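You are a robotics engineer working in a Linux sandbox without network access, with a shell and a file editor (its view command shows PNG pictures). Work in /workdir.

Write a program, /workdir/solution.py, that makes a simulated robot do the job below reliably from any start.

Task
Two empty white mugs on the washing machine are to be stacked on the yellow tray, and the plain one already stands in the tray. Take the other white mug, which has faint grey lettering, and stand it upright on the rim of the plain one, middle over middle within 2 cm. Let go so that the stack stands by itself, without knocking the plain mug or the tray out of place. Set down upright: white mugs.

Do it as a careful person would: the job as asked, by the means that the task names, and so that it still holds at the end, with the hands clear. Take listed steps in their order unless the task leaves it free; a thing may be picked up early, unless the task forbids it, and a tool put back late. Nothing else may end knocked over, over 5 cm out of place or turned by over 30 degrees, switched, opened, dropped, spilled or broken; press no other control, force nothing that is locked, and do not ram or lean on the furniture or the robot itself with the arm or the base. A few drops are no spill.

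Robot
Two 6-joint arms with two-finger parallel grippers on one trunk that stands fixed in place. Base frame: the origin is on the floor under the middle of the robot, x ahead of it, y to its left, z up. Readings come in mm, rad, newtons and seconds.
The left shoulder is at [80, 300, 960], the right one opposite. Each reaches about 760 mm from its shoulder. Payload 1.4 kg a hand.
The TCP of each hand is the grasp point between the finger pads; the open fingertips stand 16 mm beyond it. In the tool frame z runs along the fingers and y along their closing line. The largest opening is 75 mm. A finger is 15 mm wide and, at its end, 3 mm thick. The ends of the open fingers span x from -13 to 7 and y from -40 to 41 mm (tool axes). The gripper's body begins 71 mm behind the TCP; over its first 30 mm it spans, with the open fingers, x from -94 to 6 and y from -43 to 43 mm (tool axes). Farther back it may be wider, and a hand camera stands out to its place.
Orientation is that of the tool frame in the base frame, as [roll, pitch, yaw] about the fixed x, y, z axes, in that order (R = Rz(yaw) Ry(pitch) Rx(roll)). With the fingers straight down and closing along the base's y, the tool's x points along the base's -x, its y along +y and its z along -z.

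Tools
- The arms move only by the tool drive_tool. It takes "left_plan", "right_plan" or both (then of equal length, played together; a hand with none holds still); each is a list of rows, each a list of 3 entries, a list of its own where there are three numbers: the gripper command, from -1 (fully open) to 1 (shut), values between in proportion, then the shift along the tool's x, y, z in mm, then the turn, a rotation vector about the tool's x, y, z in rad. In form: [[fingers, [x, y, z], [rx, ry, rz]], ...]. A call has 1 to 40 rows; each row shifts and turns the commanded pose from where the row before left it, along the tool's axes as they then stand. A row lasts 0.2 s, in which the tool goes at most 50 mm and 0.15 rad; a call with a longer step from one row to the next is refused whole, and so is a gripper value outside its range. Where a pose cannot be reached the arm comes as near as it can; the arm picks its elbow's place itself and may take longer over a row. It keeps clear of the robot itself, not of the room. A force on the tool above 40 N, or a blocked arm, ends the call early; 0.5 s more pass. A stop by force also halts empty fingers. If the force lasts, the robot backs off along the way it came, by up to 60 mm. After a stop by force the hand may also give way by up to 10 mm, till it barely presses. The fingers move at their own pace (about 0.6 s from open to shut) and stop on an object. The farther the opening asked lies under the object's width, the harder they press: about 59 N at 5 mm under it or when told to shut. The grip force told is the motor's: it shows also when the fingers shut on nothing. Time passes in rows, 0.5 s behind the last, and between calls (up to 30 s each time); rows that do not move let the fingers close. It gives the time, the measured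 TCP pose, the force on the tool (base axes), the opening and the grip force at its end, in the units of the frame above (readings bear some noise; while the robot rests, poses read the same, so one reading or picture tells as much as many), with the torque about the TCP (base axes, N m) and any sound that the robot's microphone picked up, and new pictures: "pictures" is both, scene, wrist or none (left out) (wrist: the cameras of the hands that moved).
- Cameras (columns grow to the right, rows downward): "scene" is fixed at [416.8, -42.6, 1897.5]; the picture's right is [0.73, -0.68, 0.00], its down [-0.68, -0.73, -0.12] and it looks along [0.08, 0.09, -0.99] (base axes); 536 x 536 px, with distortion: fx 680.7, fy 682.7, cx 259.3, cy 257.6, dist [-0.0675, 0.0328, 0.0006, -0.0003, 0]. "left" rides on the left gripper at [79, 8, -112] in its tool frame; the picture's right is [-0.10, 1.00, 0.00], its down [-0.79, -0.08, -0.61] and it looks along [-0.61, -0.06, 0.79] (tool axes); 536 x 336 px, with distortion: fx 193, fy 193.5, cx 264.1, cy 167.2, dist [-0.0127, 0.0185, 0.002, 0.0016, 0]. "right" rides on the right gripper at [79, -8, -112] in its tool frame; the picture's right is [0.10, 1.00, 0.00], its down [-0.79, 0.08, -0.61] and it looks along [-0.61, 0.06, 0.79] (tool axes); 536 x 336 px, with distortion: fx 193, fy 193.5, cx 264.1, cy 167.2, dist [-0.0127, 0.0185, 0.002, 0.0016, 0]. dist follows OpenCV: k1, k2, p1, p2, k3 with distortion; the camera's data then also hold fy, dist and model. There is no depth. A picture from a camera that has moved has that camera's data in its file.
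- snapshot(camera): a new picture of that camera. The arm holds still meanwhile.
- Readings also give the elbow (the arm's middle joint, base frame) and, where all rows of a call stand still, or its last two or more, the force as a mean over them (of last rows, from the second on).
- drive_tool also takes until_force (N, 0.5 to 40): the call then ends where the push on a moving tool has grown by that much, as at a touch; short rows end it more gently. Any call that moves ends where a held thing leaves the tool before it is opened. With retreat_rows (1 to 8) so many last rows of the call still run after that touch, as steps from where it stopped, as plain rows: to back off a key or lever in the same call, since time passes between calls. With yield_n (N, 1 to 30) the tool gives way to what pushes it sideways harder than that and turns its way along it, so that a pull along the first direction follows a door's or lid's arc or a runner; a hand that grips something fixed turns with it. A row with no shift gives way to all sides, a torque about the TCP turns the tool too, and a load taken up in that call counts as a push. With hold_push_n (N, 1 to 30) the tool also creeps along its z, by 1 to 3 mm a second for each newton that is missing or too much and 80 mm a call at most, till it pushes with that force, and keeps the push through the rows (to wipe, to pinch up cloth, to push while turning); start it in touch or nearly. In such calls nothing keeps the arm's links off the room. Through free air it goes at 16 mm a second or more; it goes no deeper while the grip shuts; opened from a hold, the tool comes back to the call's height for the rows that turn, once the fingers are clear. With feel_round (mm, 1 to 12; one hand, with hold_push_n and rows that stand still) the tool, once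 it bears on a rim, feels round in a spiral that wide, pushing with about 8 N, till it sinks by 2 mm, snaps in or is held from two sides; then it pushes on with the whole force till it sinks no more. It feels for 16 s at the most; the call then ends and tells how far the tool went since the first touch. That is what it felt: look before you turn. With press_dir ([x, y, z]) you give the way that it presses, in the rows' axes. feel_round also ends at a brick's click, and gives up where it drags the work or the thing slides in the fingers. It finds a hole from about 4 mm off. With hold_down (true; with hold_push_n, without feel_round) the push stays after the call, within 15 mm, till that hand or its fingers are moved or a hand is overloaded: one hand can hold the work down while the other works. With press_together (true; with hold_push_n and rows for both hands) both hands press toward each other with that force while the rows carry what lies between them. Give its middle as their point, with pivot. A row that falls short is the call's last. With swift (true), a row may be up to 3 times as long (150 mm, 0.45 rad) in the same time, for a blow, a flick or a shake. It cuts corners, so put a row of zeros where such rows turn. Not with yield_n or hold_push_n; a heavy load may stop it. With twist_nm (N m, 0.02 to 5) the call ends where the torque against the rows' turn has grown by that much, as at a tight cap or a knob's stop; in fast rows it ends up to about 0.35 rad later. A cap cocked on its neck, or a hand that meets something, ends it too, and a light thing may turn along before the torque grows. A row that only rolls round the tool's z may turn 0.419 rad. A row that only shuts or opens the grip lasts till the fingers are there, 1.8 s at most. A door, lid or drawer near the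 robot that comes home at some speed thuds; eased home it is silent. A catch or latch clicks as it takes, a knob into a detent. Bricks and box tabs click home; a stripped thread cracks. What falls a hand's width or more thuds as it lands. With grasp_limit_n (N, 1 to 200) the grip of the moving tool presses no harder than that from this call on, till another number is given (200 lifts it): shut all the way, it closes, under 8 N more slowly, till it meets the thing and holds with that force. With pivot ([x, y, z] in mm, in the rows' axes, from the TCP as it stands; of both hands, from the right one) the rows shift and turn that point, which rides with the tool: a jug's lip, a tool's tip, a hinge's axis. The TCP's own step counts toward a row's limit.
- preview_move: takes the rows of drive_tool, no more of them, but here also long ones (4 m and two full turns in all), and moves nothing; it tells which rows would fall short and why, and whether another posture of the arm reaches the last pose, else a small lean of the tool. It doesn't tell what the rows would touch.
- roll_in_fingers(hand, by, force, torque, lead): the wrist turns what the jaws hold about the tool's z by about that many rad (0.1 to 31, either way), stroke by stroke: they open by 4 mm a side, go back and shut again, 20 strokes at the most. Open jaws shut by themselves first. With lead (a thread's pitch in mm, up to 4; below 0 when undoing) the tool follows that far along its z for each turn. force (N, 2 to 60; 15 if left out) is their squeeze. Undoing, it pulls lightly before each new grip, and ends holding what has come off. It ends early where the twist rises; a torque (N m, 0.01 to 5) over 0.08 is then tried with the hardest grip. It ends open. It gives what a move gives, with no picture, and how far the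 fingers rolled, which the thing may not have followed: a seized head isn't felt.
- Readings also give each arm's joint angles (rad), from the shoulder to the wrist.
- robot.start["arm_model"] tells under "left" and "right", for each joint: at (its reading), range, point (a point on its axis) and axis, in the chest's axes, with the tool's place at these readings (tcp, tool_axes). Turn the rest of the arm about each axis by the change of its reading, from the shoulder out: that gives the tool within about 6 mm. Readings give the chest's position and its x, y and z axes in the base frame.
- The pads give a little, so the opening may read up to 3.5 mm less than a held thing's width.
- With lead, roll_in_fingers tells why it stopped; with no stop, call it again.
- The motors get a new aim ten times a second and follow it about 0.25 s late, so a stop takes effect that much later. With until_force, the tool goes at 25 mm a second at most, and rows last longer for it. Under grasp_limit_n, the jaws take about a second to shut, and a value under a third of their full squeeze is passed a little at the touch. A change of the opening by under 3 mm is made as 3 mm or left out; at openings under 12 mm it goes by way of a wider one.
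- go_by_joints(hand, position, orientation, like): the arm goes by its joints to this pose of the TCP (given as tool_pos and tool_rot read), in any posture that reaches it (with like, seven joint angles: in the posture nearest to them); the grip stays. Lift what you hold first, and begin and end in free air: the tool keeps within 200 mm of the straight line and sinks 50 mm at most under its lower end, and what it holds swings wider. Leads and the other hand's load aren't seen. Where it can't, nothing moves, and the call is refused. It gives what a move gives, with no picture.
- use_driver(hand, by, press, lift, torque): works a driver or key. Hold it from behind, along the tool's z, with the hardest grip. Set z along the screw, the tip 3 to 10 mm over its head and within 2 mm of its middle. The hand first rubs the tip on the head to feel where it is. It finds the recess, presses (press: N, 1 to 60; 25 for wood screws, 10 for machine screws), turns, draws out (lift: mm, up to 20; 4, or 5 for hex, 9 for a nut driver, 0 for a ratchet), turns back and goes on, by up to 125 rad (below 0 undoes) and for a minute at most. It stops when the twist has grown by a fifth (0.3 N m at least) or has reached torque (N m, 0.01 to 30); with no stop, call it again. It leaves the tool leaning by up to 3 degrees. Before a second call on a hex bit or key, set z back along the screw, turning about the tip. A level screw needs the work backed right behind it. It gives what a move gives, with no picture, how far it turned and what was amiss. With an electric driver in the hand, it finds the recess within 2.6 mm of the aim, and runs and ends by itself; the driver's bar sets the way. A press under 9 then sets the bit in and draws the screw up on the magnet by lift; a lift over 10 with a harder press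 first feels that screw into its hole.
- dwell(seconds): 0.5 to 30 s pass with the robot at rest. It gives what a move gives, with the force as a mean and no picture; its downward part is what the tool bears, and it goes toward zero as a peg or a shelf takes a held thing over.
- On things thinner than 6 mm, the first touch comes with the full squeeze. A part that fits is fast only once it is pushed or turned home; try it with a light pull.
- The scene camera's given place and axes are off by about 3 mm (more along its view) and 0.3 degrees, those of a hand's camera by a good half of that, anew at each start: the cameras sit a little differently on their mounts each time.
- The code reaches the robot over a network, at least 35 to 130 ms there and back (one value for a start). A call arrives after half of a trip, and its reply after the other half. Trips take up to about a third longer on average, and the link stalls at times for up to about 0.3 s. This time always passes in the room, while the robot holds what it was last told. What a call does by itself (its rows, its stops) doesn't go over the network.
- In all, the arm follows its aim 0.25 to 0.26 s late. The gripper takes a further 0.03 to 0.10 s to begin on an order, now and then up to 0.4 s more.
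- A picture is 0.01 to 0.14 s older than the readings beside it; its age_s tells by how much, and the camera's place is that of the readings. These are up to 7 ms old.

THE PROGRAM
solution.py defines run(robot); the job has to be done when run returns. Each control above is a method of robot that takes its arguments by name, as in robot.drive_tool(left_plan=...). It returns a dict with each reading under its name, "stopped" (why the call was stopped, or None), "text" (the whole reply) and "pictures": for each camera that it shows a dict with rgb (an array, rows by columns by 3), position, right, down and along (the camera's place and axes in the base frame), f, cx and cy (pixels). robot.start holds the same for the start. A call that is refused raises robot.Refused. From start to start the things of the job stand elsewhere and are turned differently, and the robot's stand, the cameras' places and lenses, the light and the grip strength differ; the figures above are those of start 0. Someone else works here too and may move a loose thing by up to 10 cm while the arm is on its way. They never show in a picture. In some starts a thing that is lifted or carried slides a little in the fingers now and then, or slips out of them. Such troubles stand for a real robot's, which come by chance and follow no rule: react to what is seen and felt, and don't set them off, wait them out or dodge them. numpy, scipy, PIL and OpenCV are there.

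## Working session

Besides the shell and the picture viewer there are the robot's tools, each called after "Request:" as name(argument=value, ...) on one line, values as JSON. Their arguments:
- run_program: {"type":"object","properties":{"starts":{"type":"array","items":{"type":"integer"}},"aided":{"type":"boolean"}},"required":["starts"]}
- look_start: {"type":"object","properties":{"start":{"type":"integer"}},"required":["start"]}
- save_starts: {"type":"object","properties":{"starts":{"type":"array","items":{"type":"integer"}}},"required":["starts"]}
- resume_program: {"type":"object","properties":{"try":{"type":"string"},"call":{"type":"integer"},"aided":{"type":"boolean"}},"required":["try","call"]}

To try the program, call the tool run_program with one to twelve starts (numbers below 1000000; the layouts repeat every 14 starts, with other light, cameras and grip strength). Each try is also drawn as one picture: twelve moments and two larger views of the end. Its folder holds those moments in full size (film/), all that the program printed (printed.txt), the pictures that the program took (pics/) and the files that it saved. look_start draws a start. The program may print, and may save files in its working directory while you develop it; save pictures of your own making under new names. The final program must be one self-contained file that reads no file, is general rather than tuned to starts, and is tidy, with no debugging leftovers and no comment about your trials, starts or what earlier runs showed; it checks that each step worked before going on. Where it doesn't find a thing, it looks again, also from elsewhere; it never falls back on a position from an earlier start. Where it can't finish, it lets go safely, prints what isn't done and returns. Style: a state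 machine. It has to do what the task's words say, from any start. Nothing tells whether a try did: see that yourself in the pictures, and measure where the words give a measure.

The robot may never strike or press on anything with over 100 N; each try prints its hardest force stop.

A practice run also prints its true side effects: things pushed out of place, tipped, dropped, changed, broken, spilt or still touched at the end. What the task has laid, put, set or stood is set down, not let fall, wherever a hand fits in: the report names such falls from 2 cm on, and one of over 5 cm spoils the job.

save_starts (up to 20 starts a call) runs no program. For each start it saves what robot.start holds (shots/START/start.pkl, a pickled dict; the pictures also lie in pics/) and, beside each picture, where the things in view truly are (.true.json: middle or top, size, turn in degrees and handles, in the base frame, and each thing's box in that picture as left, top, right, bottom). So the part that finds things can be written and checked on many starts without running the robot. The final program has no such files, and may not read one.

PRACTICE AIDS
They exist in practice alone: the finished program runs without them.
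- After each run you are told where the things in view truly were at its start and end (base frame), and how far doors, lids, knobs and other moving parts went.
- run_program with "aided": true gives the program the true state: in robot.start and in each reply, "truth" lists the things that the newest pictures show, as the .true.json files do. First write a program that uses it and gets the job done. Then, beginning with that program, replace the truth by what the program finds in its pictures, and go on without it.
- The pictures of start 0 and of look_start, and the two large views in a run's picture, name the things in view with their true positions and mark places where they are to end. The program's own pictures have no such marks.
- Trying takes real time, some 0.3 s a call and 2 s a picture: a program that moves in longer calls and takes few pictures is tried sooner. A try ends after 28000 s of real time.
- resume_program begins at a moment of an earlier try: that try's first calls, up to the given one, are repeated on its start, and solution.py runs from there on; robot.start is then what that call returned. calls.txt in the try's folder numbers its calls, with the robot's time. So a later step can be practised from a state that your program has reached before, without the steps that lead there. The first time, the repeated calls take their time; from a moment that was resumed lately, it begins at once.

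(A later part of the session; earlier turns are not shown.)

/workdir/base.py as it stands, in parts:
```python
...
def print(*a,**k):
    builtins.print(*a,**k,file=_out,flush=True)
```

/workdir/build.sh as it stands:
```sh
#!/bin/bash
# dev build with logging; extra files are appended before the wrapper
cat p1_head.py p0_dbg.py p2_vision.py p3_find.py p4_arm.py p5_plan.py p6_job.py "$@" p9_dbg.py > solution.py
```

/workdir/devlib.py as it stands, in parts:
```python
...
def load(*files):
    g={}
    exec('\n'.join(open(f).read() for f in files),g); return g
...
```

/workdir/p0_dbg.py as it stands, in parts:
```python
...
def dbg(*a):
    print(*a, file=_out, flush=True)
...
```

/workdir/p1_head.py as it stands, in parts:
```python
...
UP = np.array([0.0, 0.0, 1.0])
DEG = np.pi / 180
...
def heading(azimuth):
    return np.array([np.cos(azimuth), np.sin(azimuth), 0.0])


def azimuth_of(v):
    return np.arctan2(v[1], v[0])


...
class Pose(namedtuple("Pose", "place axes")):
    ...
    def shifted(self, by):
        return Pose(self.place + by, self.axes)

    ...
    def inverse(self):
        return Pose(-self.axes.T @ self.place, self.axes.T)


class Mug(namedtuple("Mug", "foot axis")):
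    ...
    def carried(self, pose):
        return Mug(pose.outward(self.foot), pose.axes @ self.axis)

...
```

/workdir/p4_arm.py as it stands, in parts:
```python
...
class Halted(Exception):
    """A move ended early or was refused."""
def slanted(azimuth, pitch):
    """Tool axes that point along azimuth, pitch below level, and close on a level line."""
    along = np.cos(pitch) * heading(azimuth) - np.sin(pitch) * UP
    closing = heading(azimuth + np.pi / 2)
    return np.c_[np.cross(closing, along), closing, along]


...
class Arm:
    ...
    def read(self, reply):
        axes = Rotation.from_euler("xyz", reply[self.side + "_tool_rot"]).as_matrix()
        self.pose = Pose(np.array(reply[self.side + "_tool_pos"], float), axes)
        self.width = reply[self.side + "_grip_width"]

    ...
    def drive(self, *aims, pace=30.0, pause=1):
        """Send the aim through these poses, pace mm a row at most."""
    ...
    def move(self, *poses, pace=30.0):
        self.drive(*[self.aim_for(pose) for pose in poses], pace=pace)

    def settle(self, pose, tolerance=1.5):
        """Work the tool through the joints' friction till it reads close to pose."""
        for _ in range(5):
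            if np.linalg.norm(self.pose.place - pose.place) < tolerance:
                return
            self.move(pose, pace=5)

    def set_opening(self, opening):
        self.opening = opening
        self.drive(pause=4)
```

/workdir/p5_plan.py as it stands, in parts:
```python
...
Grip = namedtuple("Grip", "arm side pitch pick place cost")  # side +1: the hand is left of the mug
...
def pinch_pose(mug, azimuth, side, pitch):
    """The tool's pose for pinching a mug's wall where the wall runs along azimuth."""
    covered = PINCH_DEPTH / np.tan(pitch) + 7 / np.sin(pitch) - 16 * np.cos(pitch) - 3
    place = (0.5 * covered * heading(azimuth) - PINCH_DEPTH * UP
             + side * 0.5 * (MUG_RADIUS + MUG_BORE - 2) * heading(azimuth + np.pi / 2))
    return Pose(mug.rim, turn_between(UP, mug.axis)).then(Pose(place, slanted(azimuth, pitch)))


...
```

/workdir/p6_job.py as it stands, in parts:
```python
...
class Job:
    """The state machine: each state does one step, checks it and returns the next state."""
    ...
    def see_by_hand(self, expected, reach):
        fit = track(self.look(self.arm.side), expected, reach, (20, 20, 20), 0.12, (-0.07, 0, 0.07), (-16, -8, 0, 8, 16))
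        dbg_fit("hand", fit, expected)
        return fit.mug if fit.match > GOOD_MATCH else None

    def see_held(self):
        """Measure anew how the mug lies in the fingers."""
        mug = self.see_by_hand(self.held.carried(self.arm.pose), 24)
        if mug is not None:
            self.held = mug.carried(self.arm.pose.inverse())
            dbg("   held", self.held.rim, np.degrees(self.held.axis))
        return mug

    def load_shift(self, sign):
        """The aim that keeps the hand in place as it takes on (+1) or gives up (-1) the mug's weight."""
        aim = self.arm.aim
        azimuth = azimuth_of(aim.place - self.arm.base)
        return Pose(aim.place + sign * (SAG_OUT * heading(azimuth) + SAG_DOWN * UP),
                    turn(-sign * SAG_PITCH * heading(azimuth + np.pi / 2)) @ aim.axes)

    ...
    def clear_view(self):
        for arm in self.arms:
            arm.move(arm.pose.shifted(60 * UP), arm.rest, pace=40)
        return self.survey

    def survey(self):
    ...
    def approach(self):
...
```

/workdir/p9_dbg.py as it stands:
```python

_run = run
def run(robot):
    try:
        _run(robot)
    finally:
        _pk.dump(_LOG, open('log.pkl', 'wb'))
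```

```bash
cd /workdir; cat p4_arm.py p5_plan.py
```

```text
# -------------------------------------------------------------------- arms

class Halted(Exception):
    """A move ended early or was refused."""


def slanted(azimuth, pitch):
    """Tool axes that point along azimuth, pitch below level, and close on a level line."""
    along = np.cos(pitch) * heading(azimuth) - np.sin(pitch) * UP
    closing = heading(azimuth + np.pi / 2)
    return np.c_[np.cross(closing, along), closing, along]


def box(x, y, z):
    return np.array([[a, b, c] for a in x for b in y for c in z], float)


class Arm:
    """One arm. Its joints are soft, so the aim that it is sent differs from the pose that it reads."""

    MAX_OPENING = 75.0

    def __init__(self, robot, side):
        self.robot, self.side = robot, side
        self.read(robot.start)
        self.aim = self.pose
        self.opening = self.MAX_OPENING

        model = robot.start["arm_model"][side]
        chest = np.array(robot.start["chest position"], float)
        base, shoulder, _, elbow, wrist, _, roll = np.array(model["point"], float) + chest
        tool = Pose(np.array(model["tcp"], float) + chest, np.array(model["tool_axes"], float).T)
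        self.base = np.array([base[0], base[1], shoulder[2]])
        self.shoulder_out = apart(shoulder, base)
        self.upper, self.fore = np.linalg.norm(elbow - shoulder), np.linalg.norm(wrist - elbow)
        self.knuckle = tool.inverse().outward(np.array(model["point"][5]) + chest)
        self.knuckle[:2] = tool.inverse().outward(roll)[:2]
        self.wrist_link = np.linalg.norm(tool.outward(self.knuckle) - wrist)
        self.camera = tool.inverse().outward(np.array(robot.start["pictures"][side]["position"], float))
        self.rest = Pose(self.base + np.array([240.0, 0.1 * self.base[1], 30.0]), slanted(0.0, 90 * DEG))

    def read(self, reply):
        axes = Rotation.from_euler("xyz", reply[self.side + "_tool_rot"]).as_matrix()
        self.pose = Pose(np.array(reply[self.side + "_tool_pos"], float), axes)
        self.width = reply[self.side + "_grip_width"]

    def joints(self, pose):
        """Where the shoulder, wrist and knuckle lie with the tool at pose."""
        knuckle = pose.outward(self.knuckle)
        out = heading(azimuth_of(knuckle - self.base))
        along = pose.axes[:, 2]
        link = unit((along @ out) * out + along[2] * UP)
        return self.base + self.shoulder_out * out, knuckle - self.wrist_link * link, knuckle

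    def slack(self, pose):
        """How far the arm is from being stretched straight at pose."""
        shoulder, wrist, _ = self.joints(pose)
        return self.upper + self.fore - np.linalg.norm(wrist - shoulder)

    def within_reach(self, pose, slack=12.0):
        """The pose, drawn level toward the shoulder as far as reach demands."""
        inward = -heading(azimuth_of(pose.place - self.base))
        for _ in range(100):
            if self.slack(pose) >= slack:
                break
            pose = pose.shifted(3 * inward)
        return pose

    def solids(self, pose):
        """Convex bodies that enclose the fingers, the hand and the arm with the tool at pose."""
        half = self.width / 2
        ball = box((-1, 1), (-1, 1), (-1, 1))
        tool = [np.r_[box((-14, 9), (-half - 8, half + 8), (20,)), box((-55, 9), (-half - 34, half + 34), (-62,))],
                box((-96, 10), (-50, 50), (-60, -105)),
                box((-85, 0), (-42, 42), (-100, -205)),
                np.r_[self.camera + 20 * ball, self.knuckle + 20 * ball]]
        shoulder, wrist, knuckle = self.joints(pose)
        span = np.linalg.norm(wrist - shoulder)
        line = (wrist - shoulder) / span
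        foot = min((self.upper ** 2 - self.fore ** 2 + span ** 2) / (2 * span), self.upper)
        elbow = shoulder + foot * line + np.sqrt(self.upper ** 2 - foot ** 2) * unit(UP - line[2] * line)
        limbs = [np.r_[a + 31 * ball, b + 31 * ball] for a, b in ((knuckle, wrist), (wrist, elbow))]
        return [pose.outward(solid) for solid in tool] + limbs

    def drive(self, *aims, pace=30.0, pause=1):
        """Send the aim through these poses, pace mm a row at most."""
        fingers = 1 - 2 * self.opening / self.MAX_OPENING
        rows, here = [], self.aim
        for aim in aims:
            shift, twist = aim.place - here.place, rotvec(here.axes.T @ aim.axes)
            count = int(np.ceil(max(np.linalg.norm(shift) / pace, np.linalg.norm(twist) / (0.004 * pace), 1)))
            for i in range(count):
                axes = here.axes @ turn(twist * i / count)
                rows.append([fingers, (axes.T @ shift / count).tolist(), (twist / count).tolist()])
            here = aim
        rows += [[fingers, [0, 0, 0], [0, 0, 0]]] * pause
        for first in range(0, len(rows), 40):
            try:
                reply = self.robot.drive_tool(**{self.side + "_plan": rows[first:first + 40]})
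            except self.robot.Refused as refusal:
                raise Halted(str(refusal)) from refusal
            self.read(reply)
            dbg_move(self, reply, here)
            if reply["stopped"]:
                self.aim = self.pose
                raise Halted(reply["stopped"])
        self.aim = here

    def aim_for(self, pose):
        """The aim that brings the tool to pose if it trails the aim as it does now."""
        swing = turn(wrap(azimuth_of(pose.place - self.base) - azimuth_of(self.pose.place - self.base)) * UP)
        lag = swing @ self.aim.axes @ self.pose.axes.T @ swing.T
        return self.within_reach(Pose(pose.place + swing @ (self.aim.place - self.pose.place), lag @ pose.axes), 3.0)

    def move(self, *poses, pace=30.0):
        self.drive(*[self.aim_for(pose) for pose in poses], pace=pace)

    def settle(self, pose, tolerance=1.5):
        """Work the tool through the joints' friction till it reads close to pose."""
        for _ in range(5):
            if np.linalg.norm(self.pose.place - pose.place) < tolerance:
                return
            self.move(pose, pace=5)

    def set_opening(self, opening):
        self.opening = opening
        self.drive(pause=4)


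# ---------------------------------------------------------------- planning

Grip = namedtuple("Grip", "arm side pitch pick place cost")  # side +1: the hand is left of the mug
PINCH_DEPTH = 15.0
PINCH_OPENING = 44.0
CLEARANCE = 30.0


def pinch_pose(mug, azimuth, side, pitch):
    """The tool's pose for pinching a mug's wall where the wall runs along azimuth."""
    covered = PINCH_DEPTH / np.tan(pitch) + 7 / np.sin(pitch) - 16 * np.cos(pitch) - 3
    place = (0.5 * covered * heading(azimuth) - PINCH_DEPTH * UP
             + side * 0.5 * (MUG_RADIUS + MUG_BORE - 2) * heading(azimuth + np.pi / 2))
    return Pose(mug.rim, turn_between(UP, mug.axis)).then(Pose(place, slanted(azimuth, pitch)))


def pinches(arm, mug, side, pitch, headroom):
    """The pinch poses that the arm reaches with headroom above them: (azimuth, its skew from the arm, pose)."""
    straight = azimuth_of(mug.foot - arm.base) + side * MUG_RADIUS / apart(mug.foot, arm.base)
    for skew in np.array([0, -10, 10, -20, 20, -30, 30]) * DEG:
        pose = pinch_pose(mug, straight + skew, side, pitch)
        if arm.slack(pose.shifted(headroom * UP)) >= 12:
            yield straight + skew, abs(skew), pose


def choose_grip(arms, scene, mug, handle, goal, plain, turned):
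    """The best way to take the mug to goal with one hand, or None.

    Steep pinches hold best. Beyond that, the scene camera should see the mug at goal,
    and the mug should end turned about as it was at first (it is turned by `turned` now).
    """
    over_goal = upright(goal.foot, goal.foot[2] + CLEARANCE)
    pixels = draw(scene, over_goal, outline(over_goal, scene.eye))[0]
    grips = []
    for arm in arms:
        for side in (1, -1):
            for pitch in np.array([46, 42, 39, 36, 33, 30]) * DEG:
                picks = []
                for azimuth, skew, pose in pinches(arm, mug, side, pitch, 40):
                    camera = pose.outward(arm.camera)
                    off_handle = abs(wrap(azimuth + side * np.pi / 2 - handle)) > 52 * DEG
                    off_plain = camera[2] > STACK_Z + 40 or apart(camera, plain.foot) > HANDLE_REACH + 25
                    if off_handle and off_plain:
                        picks.append((azimuth, skew))
                if not picks:
                    continue
                for place, place_skew, pose in pinches(arm, goal, side, pitch, CLEARANCE):
                    seen = scene.without(arm.solids(pose.shifted(CLEARANCE * UP))).shows(pixels).mean()
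                    for pick, pick_skew in picks:
                        twist = max(abs(wrap(turned + place - pick)) - 25 * DEG, 0)
                        cost = (-pitch + 0.08 * (pick_skew + place_skew) + 0.1 * twist) / DEG + 30 * max(0.6 - seen, 0)
                        grips.append(Grip(arm, side, pitch, pick, place, cost))
    return min(grips, key=lambda grip: grip.cost, default=None)
```

```bash
cd /workdir; cat p6_job.py x1.py; cat devlib.py sh.py
```

```text
# ----------------------------------------------------------------- the job

GOOD_MATCH = 0.45
SAG_OUT, SAG_DOWN, SAG_PITCH = 11.0, 21.0, 4 * DEG  # how the hand gives way under a mug


class Job:
    """The state machine: each state does one step, checks it and returns the next state."""

    def __init__(self, robot):
        self.robot = robot
        self.arms = [Arm(robot, "left"), Arm(robot, "right")]
        self.plain = None        # the mug in the tray, as the scene camera places it
        self.loose = None        # the mug to be moved, where it last stood
        self.handle = 0.0
        self.goal = None
        self.grip = None
        self.held = None         # the held mug in the tool's frame
        self.bias = np.zeros(3)  # the scene camera's places less those of the working arm
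        self.turned = 0.0

    @property
    def arm(self):
        return self.grip.arm

    def run(self):
        state = self.clear_view
        for _ in range(40):
            dbg("STATE", state.__name__)
            try:
                state = state()
            except Halted as reason:
                dbg("HALTED", reason)
                return
            if state is None:
                return

    def look(self, camera):
        reply = self.robot.snapshot(camera=camera)
        dbg_pic(self, camera, reply)
        return View(reply["pictures"][camera])

    def look_from_above(self):
        return self.look("scene").without([solid + self.bias for arm in self.arms for solid in arm.solids(arm.pose)])

    def see_by_hand(self, expected, reach):
        fit = track(self.look(self.arm.side), expected, reach, (20, 20, 20), 0.12, (-0.07, 0, 0.07), (-16, -8, 0, 8, 16))
        dbg_fit("hand", fit, expected)
        return fit.mug if fit.match > GOOD_MATCH else None

    def see_held(self):
        """Measure anew how the mug lies in the fingers."""
        mug = self.see_by_hand(self.held.carried(self.arm.pose), 24)
        if mug is not None:
            self.held = mug.carried(self.arm.pose.inverse())
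            dbg("   held", self.held.rim, np.degrees(self.held.axis))
        return mug

    def load_shift(self, sign):
        """The aim that keeps the hand in place as it takes on (+1) or gives up (-1) the mug's weight."""
        aim = self.arm.aim
        azimuth = azimuth_of(aim.place - self.arm.base)
        return Pose(aim.place + sign * (SAG_OUT * heading(azimuth) + SAG_DOWN * UP),
                    turn(-sign * SAG_PITCH * heading(azimuth + np.pi / 2)) @ aim.axes)

    def pose_for(self, foot, azimuth):
        """The tool's pose that holds the mug upright with its foot at foot."""
        axes = slanted(azimuth, self.grip.pitch)
        axes = turn_between(self.lean_fix @ axes @ self.held.axis, UP) @ axes
        return Pose(foot - self.bias - axes @ self.held.foot, axes)

    # States.

    def clear_view(self):
        for arm in self.arms:
            arm.move(arm.pose.shifted(60 * UP), arm.rest, pace=40)
        return self.survey

    def survey(self):
        scene = self.look_from_above()
        mugs = [fit.mug for fit in find_standing(scene, WORKTOP_Z, np.array([520.0, 0, 0]), 420) if fit.match > 0.5]
        plain = [mug for mug in mugs if stands_in_tray(scene, mug)]
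        loose = [mug for mug in mugs if not stands_in_tray(scene, mug)]
        if not plain or not loose:
            return None
        guess = upright(plain[0].foot, TRAY_FLOOR_Z)
        self.plain = refine(scene, guess, guess, (20, 20, 0.3), 0.002).mug
        self.loose = loose[0]
        self.handle = handle_direction(scene, self.loose)[0]
        self.goal = upright(self.plain.foot, STACK_Z)
        self.grip = choose_grip(self.arms, scene, self.loose, self.handle, self.goal, self.plain, self.turned)
        dbg("   survey", self.loose.foot, self.plain.foot, np.degrees(self.handle), self.grip and (self.arm.side, self.grip.side, np.degrees(self.grip[2:5])))
        return self.approach if self.grip else None

    def approach(self):
        arm, grip = self.arm, self.grip
        back = -heading(grip.pick)
        pinch = pinch_pose(self.loose, grip.pick, grip.side, grip.pitch)
        viewpoint = arm.within_reach(pinch.shifted(75 * UP + 45 * back))
        arm.opening = PINCH_OPENING
        arm.move(arm.pose.shifted(40 * UP), arm.within_reach(viewpoint.shifted(45 * UP)), viewpoint, pace=40)
        mug = self.see_by_hand(self.loose, 44)
        if mug is None:
            return self.withdraw
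        self.target = mug
        return self.straddle

    def straddle(self):
        arm, grip = self.arm, self.grip
        mug = self.target
        for height, pace in ((42, 20), (8, 10), (0, 6)):
            pinch = pinch_pose(mug, grip.pick, grip.side, grip.pitch)
            arm.move(pinch.shifted(height * (mug.axis - 0.25 * heading(grip.pick))), pace=pace)
            mug = self.see_by_hand(mug, 16)
            if mug is None:
                return self.withdraw
        pinch = pinch_pose(mug, grip.pick, grip.side, grip.pitch)
        dbg("   straddle miss", (arm.pose.place - pinch.place) @ slanted(grip.pick, 0)[:, ::-1], np.degrees(rotvec(arm.pose.axes @ pinch.axes.T)))
        self.bias = self.loose.foot - mug.foot
        self.lean_fix = np.eye(3)
        self.held = mug.carried(arm.pose.inverse())
        dbg("   bias", self.bias, np.degrees(mug.axis[:2]))
        return self.pinch

    def pinch(self):
        self.arm.set_opening(0.0)
        if not 2 < self.arm.width < 16 or self.see_held() is None:
            return None
        return self.lift

    def lift(self):
        arm = self.arm
        loaded = self.load_shift(1)
        arm.drive(loaded, arm.within_reach(loaded.shifted(45 * UP), 6), pace=12)
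        if self.see_held() is None:
            return None
        return self.carry

    def carry(self):
        arm, grip = self.arm, self.grip
        height = STACK_Z + CLEARANCE + 8
        here = self.held.carried(arm.pose).foot + self.bias
        raised = arm.within_reach(self.pose_for(upright(here, height).foot, grip.pick))
        aside = 95 * grip.side * heading(grip.place + np.pi / 2) - 55 * heading(grip.place)
        waiting = arm.within_reach(self.pose_for(upright(self.goal.foot + aside, height).foot, grip.place))
        arm.move(raised, waiting, pace=25)
        if self.see_held() is None:
            return None
        scene = self.look_from_above().without([mug_solid(self.held.carried(arm.pose.shifted(self.bias)), 8)])
        fits = find_standing(scene, TRAY_FLOOR_Z, self.plain.foot, 130)
        fits = [fit for fit in fits if fit.match > 0.5 and stands_in_tray(scene, fit.mug)]
        if not fits:
            return None
        dbg_fit("plain", fits[0], self.plain)
        self.plain = fits[0].mug
        self.goal = upright(self.plain.foot, STACK_Z)
        return self.align

    def align(self):
        arm, grip = self.arm, self.grip
        for gap in (CLEARANCE, 18, 10, 8, 8, 8):
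            arm.move(self.pose_for(self.goal.foot + gap * UP, grip.place), pace=20)
            if self.see_held() is None:
                return None
            by_arm = self.held.carried(arm.pose)
            expected = Mug(by_arm.foot + self.bias, self.lean_fix @ by_arm.axis)
            scene = self.look_from_above()
            fit = track(scene, expected, 12, (10, 10, 1), 0.06, (-0.05, 0, 0.05))
            dbg_fit("above", fit, expected)
            below = track(scene.without([mug_solid(fit.mug, 3)]), self.plain, 6, (10, 10, 0.3), 0.002)
            dbg_fit("below", below, self.plain)
            self.bias[:2] = (fit.mug.foot - by_arm.foot)[:2]
            self.lean_fix = turn_between(by_arm.axis, fit.mug.axis)
            dbg("   align", fit.mug.foot - self.goal.foot, np.degrees(fit.mug.axis[:2]))
            if gap <= 10 and apart(fit.mug.foot, self.goal.foot) < 2.5 and fit.mug.tilt < 2 * DEG:
                break
        return self.lower

    def lower(self):
        arm = self.arm
        seat = self.pose_for(self.goal.foot, self.grip.place)
        arm.move(seat, pace=4)
        arm.drive(self.load_shift(-1).shifted(-4 * UP), pace=5)
        dbg("   seat", arm.pose.place - seat.place, np.degrees(rotvec(arm.pose.axes @ seat.axes.T)))
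        self.see_held()
        self.look("scene")
        return self.release

    def release(self):
        arm = self.arm
        arm.set_opening(PINCH_OPENING)
        self.see_held()
        back = -heading(self.grip.place)
        arm.move(arm.within_reach(arm.pose.shifted(45 * UP + 10 * back)),
                 arm.within_reach(arm.pose.shifted(75 * UP + 50 * back)), pace=15)
        self.see_by_hand(self.goal.nudged(-self.bias, 0), 30)
        return self.finish

    def withdraw(self):
        arm = self.arm
        arm.move(arm.within_reach(arm.pose.shifted(60 * UP)), arm.rest.shifted(60 * UP), arm.rest, pace=35)
        return self.survey

    def finish(self):
        arm = self.arm
        arm.move(arm.rest.shifted(110 * UP), pace=35)
        scene = self.look_from_above()
        top = track(scene, self.goal, 20, (20, 20, 0.3), 0.05)
        dbg_fit("top", top, self.goal)
        below = track(scene.without([mug_solid(top.mug, 3)]), self.plain, 6, (10, 10, 0.3), 0.002)
        dbg_fit("below", below, self.plain)
        return None


def run(robot):
    Job(robot).run()
def run(robot):
    global PINCH_DEPTH
    j=Job(robot)
    class D:
        def run(s):
            j.clear_view()
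            for pitch,depth in ((36,15),(36,10),(36,20),(45,15),(30,10),(58,22)):
                PINCH_DEPTH=depth
                dbg('TRIAL',pitch,depth)
                try: trial(pitch)
                except Halted as e: dbg('TRIAL halted',e); return
    def trial(pitch):
        j.survey();a=j.arms[1]
        az=azimuth_of(j.loose.foot-a.base)
        j.grip=Grip(a,-1,pitch*DEG,az,az,0)
        if j.approach().__name__!='straddle': j.withdraw();return
        mug=j.target;grip=j.grip
        for height, pace in ((42, 20), (8, 10), (0, 6)):
            pinch = pinch_pose(mug, grip.pick, grip.side, grip.pitch)
            t=pinch.shifted(height * (mug.axis - 0.25 * heading(grip.pick)))
            a.move(t, pace=pace)
            if height==0: a.settle(t)
            else: mug = j.see_by_hand(mug, 16)
        j.held=mug.carried(a.pose.inverse())
        def rep(tag):
            m=j.see_held();B=slanted(0,pitch*DEG)
            dbg('REP',tag,'w',a.width,'rim',B@j.held.rim,'lean',np.degrees((B@j.held.axis)[:2]),m is not None)
        rep('open');a.set_opening(0);rep('shut');p0=a.aim
        l=j.load_shift(1);a.drive(l,l.shifted(25*UP),pace=12);rep('lift')
        a.drive(l.shifted(25*UP-60*heading(az)),l.shifted(25*UP),pace=30);rep('moved')
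        a.drive(l,p0,pace=8);a.set_opening(44)
        a.move(a.pose.shifted(60*UP-20*heading(az)),a.rest.shifted(50*UP),a.rest)
    D().run()
import pickle,json,cv2,numpy as np,glob,time
from mont import mont
np.set_printoptions(precision=1,suppress=True,linewidth=200)
def load(*files):
    g={}
    exec('\n'.join(open(f).read() for f in files),g); return g
def tmug(things,name,g):
    t=[t for t in things if t['name']==name]
    if not t: return None
    t=t[0];a=np.radians(t['yaw']-90)
    return g['Mug'](np.array([t['centre'][0]-17*np.cos(a),t['centre'][1]-17*np.sin(a),t['centre'][2]-48.3]),g['UP'])
def overlay(g,view,mugs,z=4,size=None,flip=False):
    im=cv2.resize(view.rgb[:,:,::-1],None,fx=z,fy=z,interpolation=cv2.INTER_CUBIC)
    h=cv2.resize(view.hidden,None,fx=z,fy=z,interpolation=cv2.INTER_NEAREST)>0
    im[h]=(im[h]*0.75+[50,0,0]).astype(np.uint8)
    P=[]
    for m,col in zip(mugs,[(0,255,0),(0,0,255),(255,255,0),(255,0,255)]):
        sh=g['outline'](m,view.eye);px,n=g['draw'](view,m,sh);P.append(px)
        for p,nn in zip(px,n):
            q=(p+.5)*z-.5
            cv2.circle(im,(int(q[0]),int(q[1])),1 if z<4 else 2,col,-1)
    if size:
        c=(P[0].min(0)+P[0].max(0))/2*z
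        im=cv2.getRectSubPix(im,(size[0]*z,size[1]*z),tuple(map(float,c)))
    return im[::-1,::-1].copy() if flip else im
# usage: sh.py rundir idx,idx,... [zoom]
import sys
from devlib import *
g=load('p1_head.py','p2_vision.py','p3_find.py');globals().update(g)
ims=[]
for a in sys.argv[1:]:
    d,ii=a.split(':');L=pickle.load(open(glob.glob('runs/'+d)[0]+'/log.pkl','rb'))
    for i in map(int,ii.split(',')):
        e=L[i];v=View(e['pic']);M=[Mug(*f[1]) for f in e['fits']]
        if e['cam']=='scene': im=overlay(g,v,M,3,(178,112)) if M else cv2.resize(overlay(g,v,M,1)[50:386],(536,336))
        else: im=overlay(g,v,M,1,None,True)
        cv2.putText(im,'%s %d %s %s'%(d,i,e['state'],' '.join('%.2f'%f[3] for f in e['fits'])),(5,20),0,.6,(0,255,0),2);ims.append(im)
mont(ims,3,'m1.png')
```

```bash
cd /workdir; cut -c1-260 runs/006_start5/out.txt | grep -v '^   mv' | tail -70; cat runs/006_start5/printed.txt | head -20
```

```text
REP lift w 8.9 rim [-8.2 35.3 13.8] lean [-6.1  0. ] True
   pic 7 right  wrapp [469 -150 872] yaw -12 tilt 10 plain [500 130 854] yaw 0 tilt 0
   fit hand [ 476.  -137.3  882.7] d [8.6 5.8 1.8] lean [-10.   -6.6] match 0.52 seen 1.00
   held [ -8.4  36.7 -12.7] [-39.5  -0.6 -41.5]
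REP moved w 6.7 rim [-5.3 36.7 14.3] lean [-10.3  -0.6] True
TRIAL 36 10
   pic 8 scene  wrapp [476 -149 850] yaw -21 tilt 0 plain [500 130 854] yaw 0 tilt 0
   survey [ 472.7 -142.2  850. ] [497.4 136.1 854. ] -19.99999999999998 ('left', 1, array([ 46. , -43.2, -25.6]))
   pic 9 right  wrapp [476 -149 850] yaw -21 tilt 0 plain [500 130 854] yaw 0 tilt 0
   fit hand [ 477.7 -138.7  863.4] d [ 5.   3.5 13.4] lean [-1.4 -2.7] match 0.60 seen 0.82
   pic 10 right  wrapp [476 -149 850] yaw -21 tilt 0 plain [500 130 854] yaw 0 tilt 0
   fit hand [ 476.3 -139.3  861.6] d [-1.4 -0.6 -1.8] lean [-1.1 -2.9] match 0.59 seen 0.76
   pic 11 right  wrapp [476 -149 850] yaw -21 tilt 0 plain [500 130 854] yaw 0 tilt 0
   fit hand [ 475.6 -138.8  861. ] d [-0.7  0.5 -0.6] lean [-1.6 -3. ] match 0.60 seen 0.76
   pic 12 right  wrapp [476 -149 850] yaw -21 tilt 0 plain [500 130 854] yaw 0 tilt 0
   fit hand [ 475.  -139.8  860.7] d [-0.7 -1.  -0.2] lean [-1.3 -2.8] match 0.64 seen 0.84
   held [ -6.2  37.4 -15.9] [-46.4  -0.  -33.6]
REP open w 43.7 rim [-9.2 37.4 14.4] lean [ 0.1 -0. ] True
   pic 13 right  wrapp [480 -150 852] yaw -24 tilt 2 plain [500 130 854] yaw 0 tilt 0
   fit hand [ 480.1 -139.3  862.5] d [ 4.5 -1.2  2.5] lean [-2.7 -4.9] match 0.64 seen 0.92
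   held [ -8.9  33.1 -16.3] [-45.5  -1.1 -34.8]
REP shut w 9.1 rim [-8.  33.1 16.8] lean [-1.5 -1.1] True
   pic 14 right  wrapp [478 -152 862] yaw -25 tilt 1 plain [500 130 854] yaw 0 tilt 0
   fit hand [ 478.9 -139.7  875.8] d [2.1 1.9 1.6] lean [-2.9 -5.7] match 0.61 seen 0.92
   held [ -9.4  32.8 -17.8] [-44.1  -1.9 -36.5]
REP lift w 9.1 rim [-8.9 32.8 18. ] lean [-3.6 -1.9] True
   pic 15 right  wrapp [479 -156 873] yaw -25 tilt 1 plain [500 130 854] yaw 0 tilt 0
   fit hand [ 480.8 -142.6  886.1] d [-0.  -0.1  0. ] lean [-4.3 -5.6] match 0.61 seen 0.92
   held [ -9.5  32.7 -17.7] [-44.2  -1.9 -36.4]
REP moved w 9.1 rim [-8.7 32.7 18.1] lean [-3.4 -1.9] True
TRIAL 36 20
   pic 16 scene  wrapp [481 -155 850] yaw -26 tilt 0 plain [500 130 854] yaw 0 tilt 0
   survey [ 477.5 -147.8  850. ] [497.4 136.1 854. ] -23.999999999999932 ('left', 1, array([ 42. , -43.2, -25.6]))
   pic 17 right  wrapp [481 -155 850] yaw -26 tilt 0 plain [500 130 854] yaw 0 tilt 0
   fit hand [ 483.1 -143.8  864. ] d [ 5.5  4.  14. ] lean [-1.8 -3.2] match 0.63 seen 0.81
   pic 18 right  wrapp [481 -155 850] yaw -26 tilt 0 plain [500 130 854] yaw 0 tilt 0
   fit hand [ 481.7 -144.2  862.6] d [-1.3 -0.4 -1.4] lean [-1.8 -3.4] match 0.60 seen 0.77
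   pic 19 right  wrapp [481 -155 850] yaw -26 tilt 0 plain [500 130 854] yaw 0 tilt 0
   fit hand [ 480.5 -145.   861.4] d [-1.2 -0.8 -1.2] lean [-1.7 -3.4] match 0.62 seen 0.74
   pic 20 right  wrapp [481 -155 850] yaw -26 tilt 0 plain [500 130 854] yaw 0 tilt 0
   fit hand [ 480.1 -145.5  860.6] d [-0.4 -0.5 -0.8] lean [-1.2 -2.8] match 0.65 seen 0.84
   held [ -5.9  36.9 -15.2] [-46.9   0.4 -32.9]
REP open w 44.2 rim [-8.9 36.9 13.7] lean [1.  0.4] True
   pic 21 right  wrapp [485 -158 851] yaw -30 tilt 0 plain [500 130 854] yaw 0 tilt 0
   fit hand [ 483.8 -149.1  860.5] d [ 3.6 -3.3 -0.1] lean [-1.3 -2.9] match 0.59 seen 0.86
   held [ -7.1  32.6 -13.5] [-46.9   0.5 -32.9]
REP shut w 10.8 rim [-6.8 32.6 13.7] lean [0.9 0.5] True
   pic 22 right  wrapp [481 -158 859] yaw -31 tilt 2 plain [500 130 854] yaw 0 tilt 0
   fit hand [ 479.3 -149.9  871.6] d [0.3 0.4 0.4] lean [ 0.2 -2.7] match 0.60 seen 0.86
   held [ -7.2  32.7 -14. ] [-46.6   0.4 -33.3]
REP lift w 10.6 rim [-7.1 32.7 14.1] lean [0.5 0.4] True
   pic 23 right  wrapp [484 -161 872] yaw -31 tilt 0 plain [500 130 854] yaw 0 tilt 0
   fit hand [ 484.  -151.5  882.8] d [ 0.9  0.3 -0.5] lean [-1.6 -2.7] match 0.59 seen 0.86
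   held [ -7.2  33.1 -13.1] [-46.6   0.7 -33.4]
REP moved w 10.6 rim [-6.3 33.1 13.6] lean [0.4 0.7] True
TRIAL 45 15
   pic 24 scene  wrapp [488 -160 850] yaw -32 tilt 0 plain [500 130 854] yaw 0 tilt 0
   survey [ 484.2 -153.3  850. ] [497.4 136.1 854. ] -32.00000000000004 ('left', 1, array([ 42. , -43.2, -25.6]))
   pic 25 right  wrapp [519 -90 850] yaw -31 tilt 0 plain [500 130 854] yaw 0 tilt 0
   fit hand [ 494.3 -127.1  876.4] d [10.1 26.2 26.4] lean [-0.4 -0.1] match 0.37 seen 1.00
TRIAL 30 10
   pic 26 scene  wrapp [523 -80 850] yaw -31 tilt 0 plain [500 130 854] yaw 0 tilt 0
   survey [520.5 -73.4 850. ] [497.5 136.2 854. ] -32.00000000000004 ('left', 1, array([ 46. , -35.1, -25.6]))
   pic 27 right  wrapp [523 -80 850] yaw -31 tilt 0 plain [500 130 854] yaw 0 tilt 0
   fit hand [549.2 -96.4 845.6] d [ 28.6 -23.   -4.4] lean [1.1 3.6] match 0.34 seen 1.00
TRIAL 58 22
   pic 28 scene  wrapp [523 -80 850] yaw -31 tilt 0 plain [500 130 854] yaw 0 tilt 0
   survey [520.5 -73.3 850. ] [497.4 136.2 854. ] -32.00000000000004 ('left', 1, array([ 46. , -35.1, -25.6]))
   pic 29 right  wrapp [523 -80 850] yaw -31 tilt 0 plain [500 130 854] yaw 0 tilt 0
   fit hand [550.8 -94.4 844.3] d [ 30.2 -21.   -5.7] lean [0.9 3.5] match 0.34 seen 1.00
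```

View /workdir/runs/006_start5/film.png

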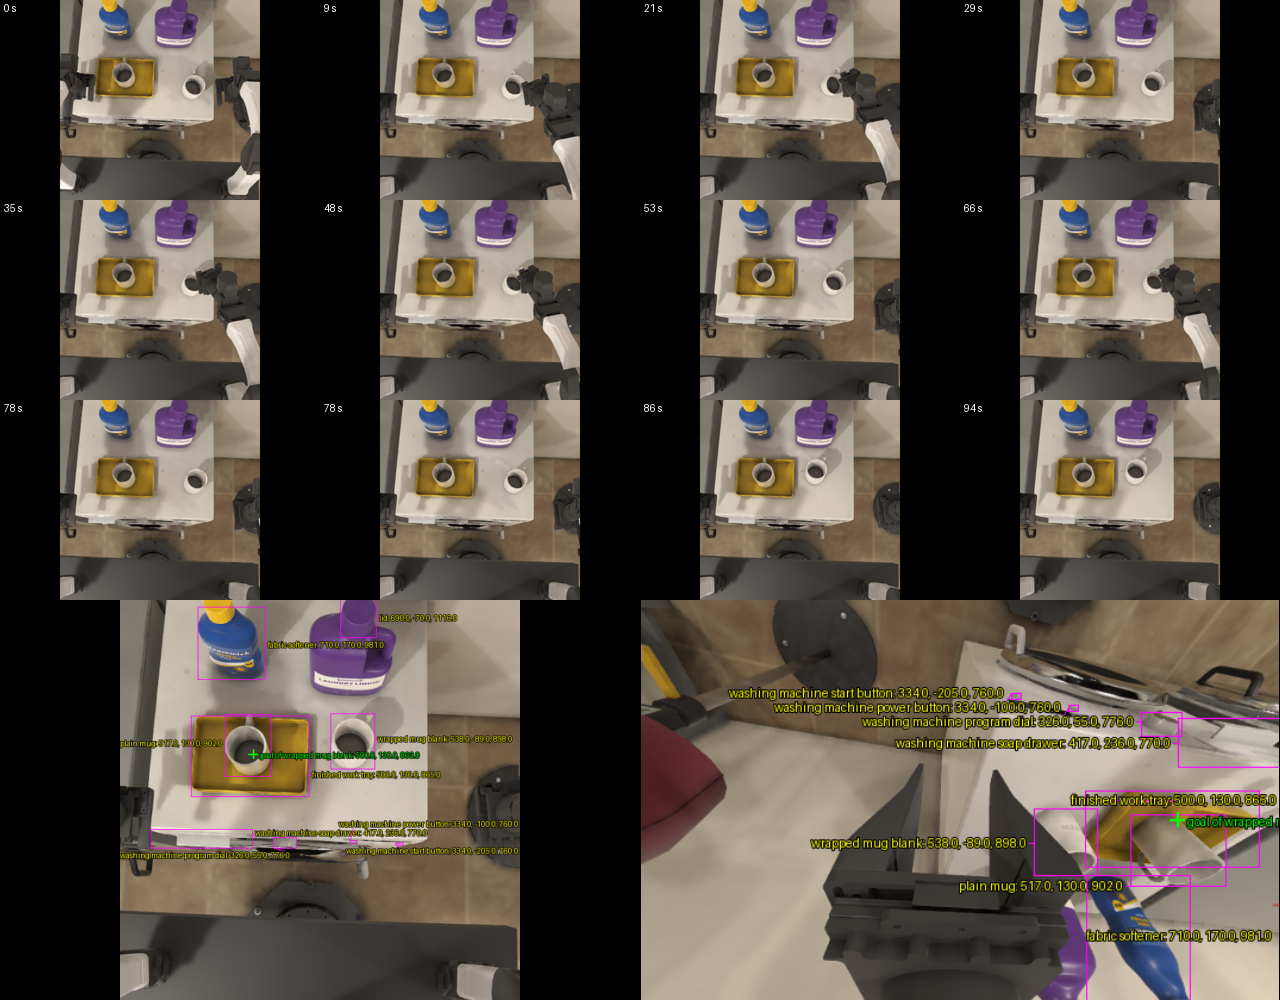

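```bash
cd /workdir; sed -n '/TRIAL 45 15/,$p' runs/006_start5/out.txt | cut -c1-330; python3 sh.py 006_start5:17,25,27,29,26,28
```

```text
TRIAL 45 15
   pic 24 scene  wrapp [488 -160 850] yaw -32 tilt 0 plain [500 130 854] yaw 0 tilt 0
   survey [ 484.2 -153.3  850. ] [497.4 136.1 854. ] -32.00000000000004 ('left', 1, array([ 42. , -43.2, -25.6]))
   mv r 82.5 [ 459.3 -204.8 1006.6] lag [-2.9 -0.8 -0.4] [0.3 0.3 0.4] F [ 1.5 -0.6  1.4] w 44.4 slack 163  
   pic 25 right  wrapp [519 -90 850] yaw -31 tilt 0 plain [500 130 854] yaw 0 tilt 0
   fit hand [ 494.3 -127.1  876.4] d [10.1 26.2 26.4] lean [-0.4 -0.1] match 0.37 seen 1.00
   mv r 85.6 [ 311.8 -316.4 1049.6] lag [-13.9 -14.9 -60.1] [-1.1  4.9 -1.7] F [-2.1  0.9 -0.7] w 44.4 slack 139  ['right hand out of reach, approached as far as the arm can: row 9 (row 9: joint 4 at its end (1 is at the shoulder); short by 15.0 mm and 0.07 rad)']
TRIAL 30 10
   pic 26 scene  wrapp [523 -80 850] yaw -31 tilt 0 plain [500 130 854] yaw 0 tilt 0
   survey [520.5 -73.4 850. ] [497.5 136.2 854. ] -32.00000000000004 ('left', 1, array([ 46. , -35.1, -25.6]))
   mv r 88.4 [ 312.  -316.5 1049.3] lag [ 175.7  187.9 -102.4] [ 13.3 -48.9  20.8] F [-1.5  0.8 -1.1] w 44.4 slack 197  ['right hand out of reach, approached as far as the arm can: row 1 (row 1: joint 4 at its end (1 is at the shoulder); short by 39.0 mm and 0.0 rad)']
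   pic 27 right  wrapp [523 -80 850] yaw -31 tilt 0 plain [500 130 854] yaw 0 tilt 0
   fit hand [549.2 -96.4 845.6] d [ 28.6 -23.   -4.4] lean [1.1 3.6] match 0.34 seen 1.00
   mv r 89.9 [ 312.8 -316.9 1048.6] lag [ 174.3  163.5 -161.1] [  9.4 -45.2  18.5] F [ 3.3 -0.3  1.2] w 44.4 slack 213  ['right hand out of reach, approached as far as the arm can: row 1 (row 1: joint 4 at its end (1 is at the shoulder); short by 28.0 mm and 0.0 rad)']
TRIAL 58 22
   pic 28 scene  wrapp [523 -80 850] yaw -31 tilt 0 plain [500 130 854] yaw 0 tilt 0
   survey [520.5 -73.3 850. ] [497.4 136.2 854. ] -32.00000000000004 ('left', 1, array([ 46. , -35.1, -25.6]))
   mv r 92.6 [ 313.6 -316.6 1049.1] lag [ 260.   425.7 -203.2] [ 32.4 -67.5  37.2] F [-3.1 -0.2 -2.4] w 44.4 slack 92  ['right hand out of reach, approached as far as the arm can: row 1 (row 1: joint 4 at its end (1 is at the shoulder); short by 38.0 mm and 0.0 rad)']
   pic 29 right  wrapp [523 -80 850] yaw -31 tilt 0 plain [500 130 854] yaw 0 tilt 0
   fit hand [550.8 -94.4 844.3] d [ 30.2 -21.   -5.7] lean [0.9 3.5] match 0.34 seen 1.00
   mv r 94.1 [ 323.9 -317.5 1049.7] lag [ 261.3  395.8 -263. ] [ 26.8 -64.2  35.4] F [1.  0.8 0.8] w 44.4 slack 90  ['right hand out of reach, approached as far as the arm can: row 1 (row 1: joint 4 at its end (1 is at the shoulder); short by 21.0 mm and 0.0 rad)']
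```

View /workdir/m1.png

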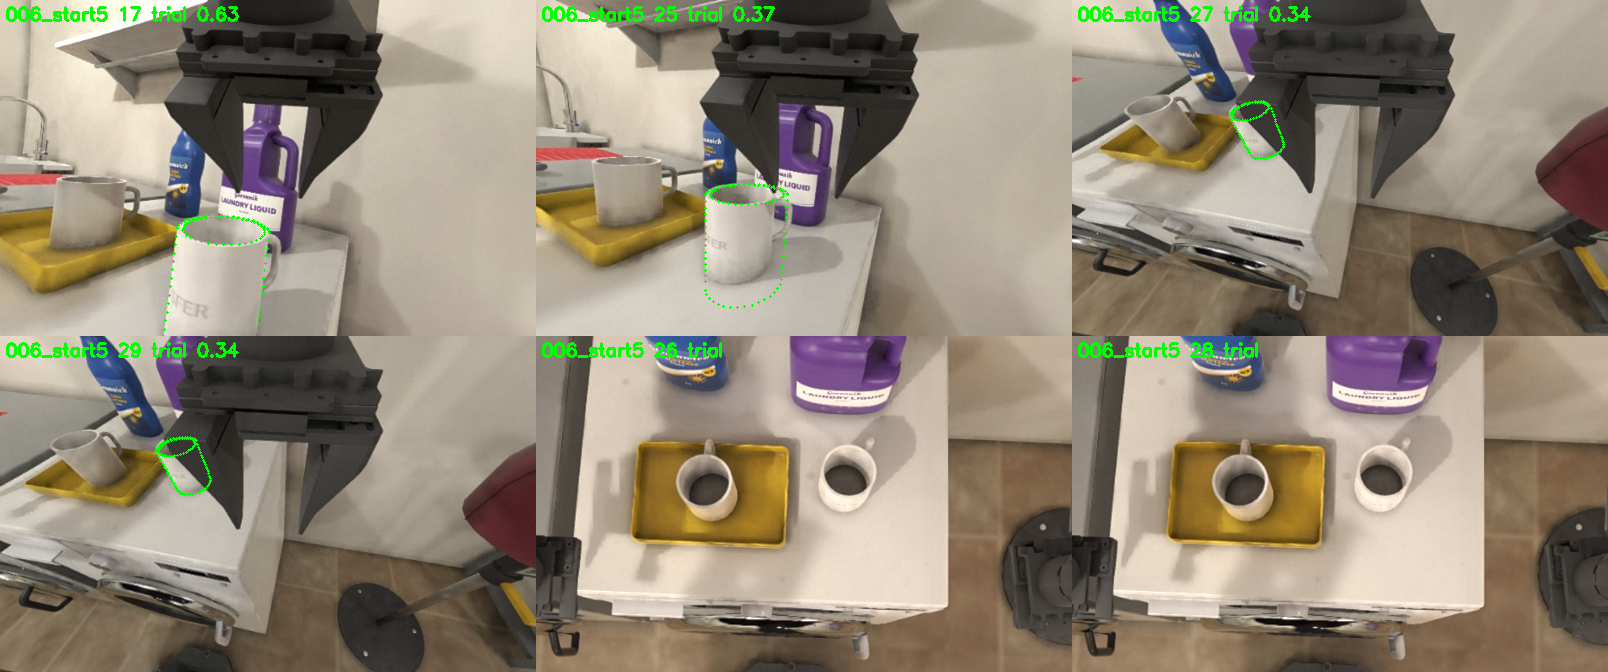

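```bash
cd /workdir; python3 -c "
import pickle,numpy as np
np.set_printoptions(precision=3,suppress=True,linewidth=200)
s=pickle.load(open('shots/0/start.pkl','rb'))
m=s['arm_model']['left']
for k,v in m.items(): print(k, np.array(v) if not isinstance(v,str) else v)
print(s.keys())
"; cat kin.py; cat t5.py; cat t2.py
```

```text
at [ 0.004  0.466  0.     1.63   1.039  1.577 -0.006]
range [[-2.583  3.019]
 [-1.536  2.059]
 [ 0.     0.   ]
 [ 0.035  3.054]
 [-1.536  1.536]
 [ 0.035  3.107]
 [-2.059  2.059]]
point [[ 60.  300.  -40.9]
 [ 80.  299.9   0. ]
 [ 80.  299.9   0. ]
 [198.6 299.4 235.9]
 [440.6 298.3 165. ]
 [480.7 298.1  91.3]
 [441.4 298.5  55.7]]
axis [[ 0.     0.    -1.   ]
 [ 0.004  1.     0.   ]
 [ 0.     0.     0.   ]
 [ 0.004  1.     0.   ]
 [ 0.004  1.     0.   ]
 [ 1.    -0.004  0.007]
 [-0.007 -0.006  1.   ]]
slides [False False False False False False False]
tcp [398.4 299.8 -75.6]
tool_axes [[-1.     0.011 -0.007]
 [ 0.011  1.     0.006]
 [ 0.007  0.006 -1.   ]]
dict_keys(['stopped', 'text', 't', 'left_tool_pos', 'left_tool_rot', 'left_force', 'left_torque', 'left_grip_width', 'left_grip_force', 'left_joint angles', 'left_elbow', 'right_tool_pos', 'right_tool_rot', 'right_force', 'right_torque', 'right_grip_width', 'right_grip_force', 'right_joint angles', 'right_elbow', 'chest position', 'chest axes', 'pictures', 'arm_model'])
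import numpy as np, pickle
from scipy.spatial.transform import Rotation as Rot
from scipy.optimize import least_squares
J=[0,1,3,4,5,6]
class Arm:
    def __init__(s,start,side):
        m=start['arm_model'][side]
        s.at=np.array(m['at'])[J]; s.rng=np.array(m['range'])[J]
        s.pt=np.array(m['point'])[J]+np.array(start['chest position']); s.ax=np.array(m['axis'])[J]
        s.ax/=np.linalg.norm(s.ax,axis=1)[:,None]
        s.tcp=np.array(m['tcp'])+np.array(start['chest position']); s.R=np.array(m['tool_axes']).T
    def fk(s,q):
        R=np.eye(3);t=np.zeros(3)
        Rs=Rot.from_rotvec(s.ax*(q-s.at)[:,None]).as_matrix()
        for i in range(6):
            t=t+R@(s.pt[i]-Rs[i]@s.pt[i]); R=R@Rs[i]
        return R@s.tcp+t,R@s.R
    def ik(s,p,R,q0=None):
        def f(q):
            a,b=s.fk(q); return np.r_[a-p,200*Rot.from_matrix(R.T@b).as_rotvec()]
        r=least_squares(f,s.at if q0 is None else q0,bounds=s.rng.T)
        return r.x,np.linalg.norm(r.fun)
def tool(az,pitch):
    z=np.array([np.cos(az)*np.cos(pitch),np.sin(az)*np.cos(pitch),-np.sin(pitch)])
    y=np.array([-np.sin(az),np.cos(az),0]); return np.c_[np.cross(y,z),y,z]
from devlib import *
g=load('p1_head.py','p2_vision.py','p3_find.py','p4_arm.py','p5_plan.py');globals().update(g)
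class R: pass
for s in range(20):
    r=R();r.start=d=pickle.load(open(f'shots/{s}/start.pkl','rb'));T=json.load(open(f'shots/{s}/pics/000_scene.true.json'))['things']
    arms=[Arm(r,'left'),Arm(r,'right')]
    for a in arms:a.width=7
    v=View(d['pictures']['scene']);m=upright(tmug(T,'wrapped mug blank',g).foot,850);p=upright(tmug(T,'plain mug',g).foot,854)
    t0=time.process_time()
    out=[]
    for aa in arms:
        G=choose_grip([aa],v,m,0,upright(p.foot,951),p,0)
        out+=[G and (G.arm.side,G.side,np.degrees([G.pitch,G.pick,G.place]),round(float(G.cost),1))]
    print(s,*out,round(time.process_time()-t0,1))
print(arms[0].knuckle,arms[0].wrist_link,arms[0].upper,arms[0].fore,arms[0].camera,arms[0].rest.place)
L=pickle.load(open('runs/002_start12/log.pkl','rb'));ims=[]
for i,(tag,c,rr) in enumerate(L):
    if c=='scene' and tag in('pre','high','over'):
        P=L[i+1][2]['pictures']['left'];A=np.c_[P['right'],P['down'],P['along']]
        P0=d['pictures']['left'];A0=np.c_[P0['right'],P0['down'],P0['along']]
        a=arms[0];Rt=A@A0.T@a.pose.axes;pose=Pose(P['position']-Rt@a.camera,Rt);a.width=45 if tag=='pre' else 7
        v=View(rr['pictures'][c]).without(a.solids(pose));ims.append(overlay(g,v,[],1))
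mont(ims,3,'m1.png')
from devlib import *
g=load('p1_head.py','p2_vision.py','p3_find.py');globals().update(g)
for s in range(20):
    d=pickle.load(open(f'shots/{s}/start.pkl','rb'));T=json.load(open(f'shots/{s}/pics/000_scene.true.json'))['things']
    t0=time.process_time()
    v=View(d['pictures']['scene'])
    F=find_standing(v,851,np.array([520,0,0]),420)
    out=[]
    for f in F[:2]:
        h,sc=handle_direction(v,f.mug);k=np.argmax(sc);rest=np.roll(sc,-k)[7:-6].max()
        out+=[f.mug.foot[:2],round(f.match,2),'tray' if stands_in_tray(v,f.mug) else '    ','h %4.0f %.0f/%.0f |'%(np.degrees(h),sc.max(),rest)]
    print(s,*out,[round(float(f.match),2) for f in F[2:]],round(time.process_time()-t0,1))
```

```bash
cd /workdir; python3 - <<'E'
s=open('p4_arm.py').read()
s=s.replace('''            if reply["stopped"]:
                self.aim = self.pose
                raise Halted(reply["stopped"])
''','''            if reply["stopped"] or "out of reach" in reply["text"]:
                self.aim = self.pose
                raise Halted(reply["stopped"] or "out of reach")
''')
open('p4_arm.py','w').write(s)
E
cat > x1.py <<'E'
def run(robot):
    j=Job(robot)
    class D:
        def run(s):
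            global PINCH_DEPTH
            j.clear_view(); j.survey()
            T=[(36,15),(46,12),(36,7),(60,20)]
            k=int(abs(j.loose.foot[1]))%4
            for pitch,depth in (T[k:]+T[:k])*2:
                PINCH_DEPTH=depth
                dbg('TRIAL',pitch,depth)
                a=j.arms[1]
                try: trial(pitch)
                except Halted as e:
                    dbg('REP halted',e); a.set_opening(44)
                a.move(a.pose.shifted(60*UP-20*heading(j.grip.pick)),a.rest.shifted(20*UP),a.rest)
    def trial(pitch):
        j.survey();a=j.arms[1]
        az=azimuth_of(j.loose.foot-a.base)
        j.grip=Grip(a,-1,pitch*DEG,az,az,0)
        if j.approach().__name__!='straddle': dbg('REP lost');return
        mug=j.target;grip=j.grip
        for height, pace in ((42, 20), (8, 10), (0, 6)):
            pinch = pinch_pose(mug, grip.pick, grip.side, grip.pitch)
            t=pinch.shifted(height * (mug.axis - 0.25 * heading(grip.pick)))
            a.move(t, pace=pace)
            if height==0: a.settle(t)
            else: mug = j.see_by_hand(mug, 16)
            if mug is None: dbg('REP lost');return
        j.held=mug.carried(a.pose.inverse())
        def rep(tag):
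            m=j.see_held();B=slanted(0,pitch*DEG)
            dbg('REP',tag,'w',a.width,'rim',B@j.held.rim,'lean',np.degrees((B@j.held.axis)[:2]),m is not None)
        rep('open');a.set_opening(0);rep('shut');p0=a.aim
        l=j.load_shift(1);a.drive(l,l.shifted(25*UP),pace=12);rep('lift')
        a.drive(l.shifted(25*UP-50*heading(az)),l.shifted(25*UP),pace=30);rep('moved')
        a.drive(l,p0,pace=8);a.set_opening(44)
    D().run()
E
./build.sh x1.py
```

```text
(no output)
```

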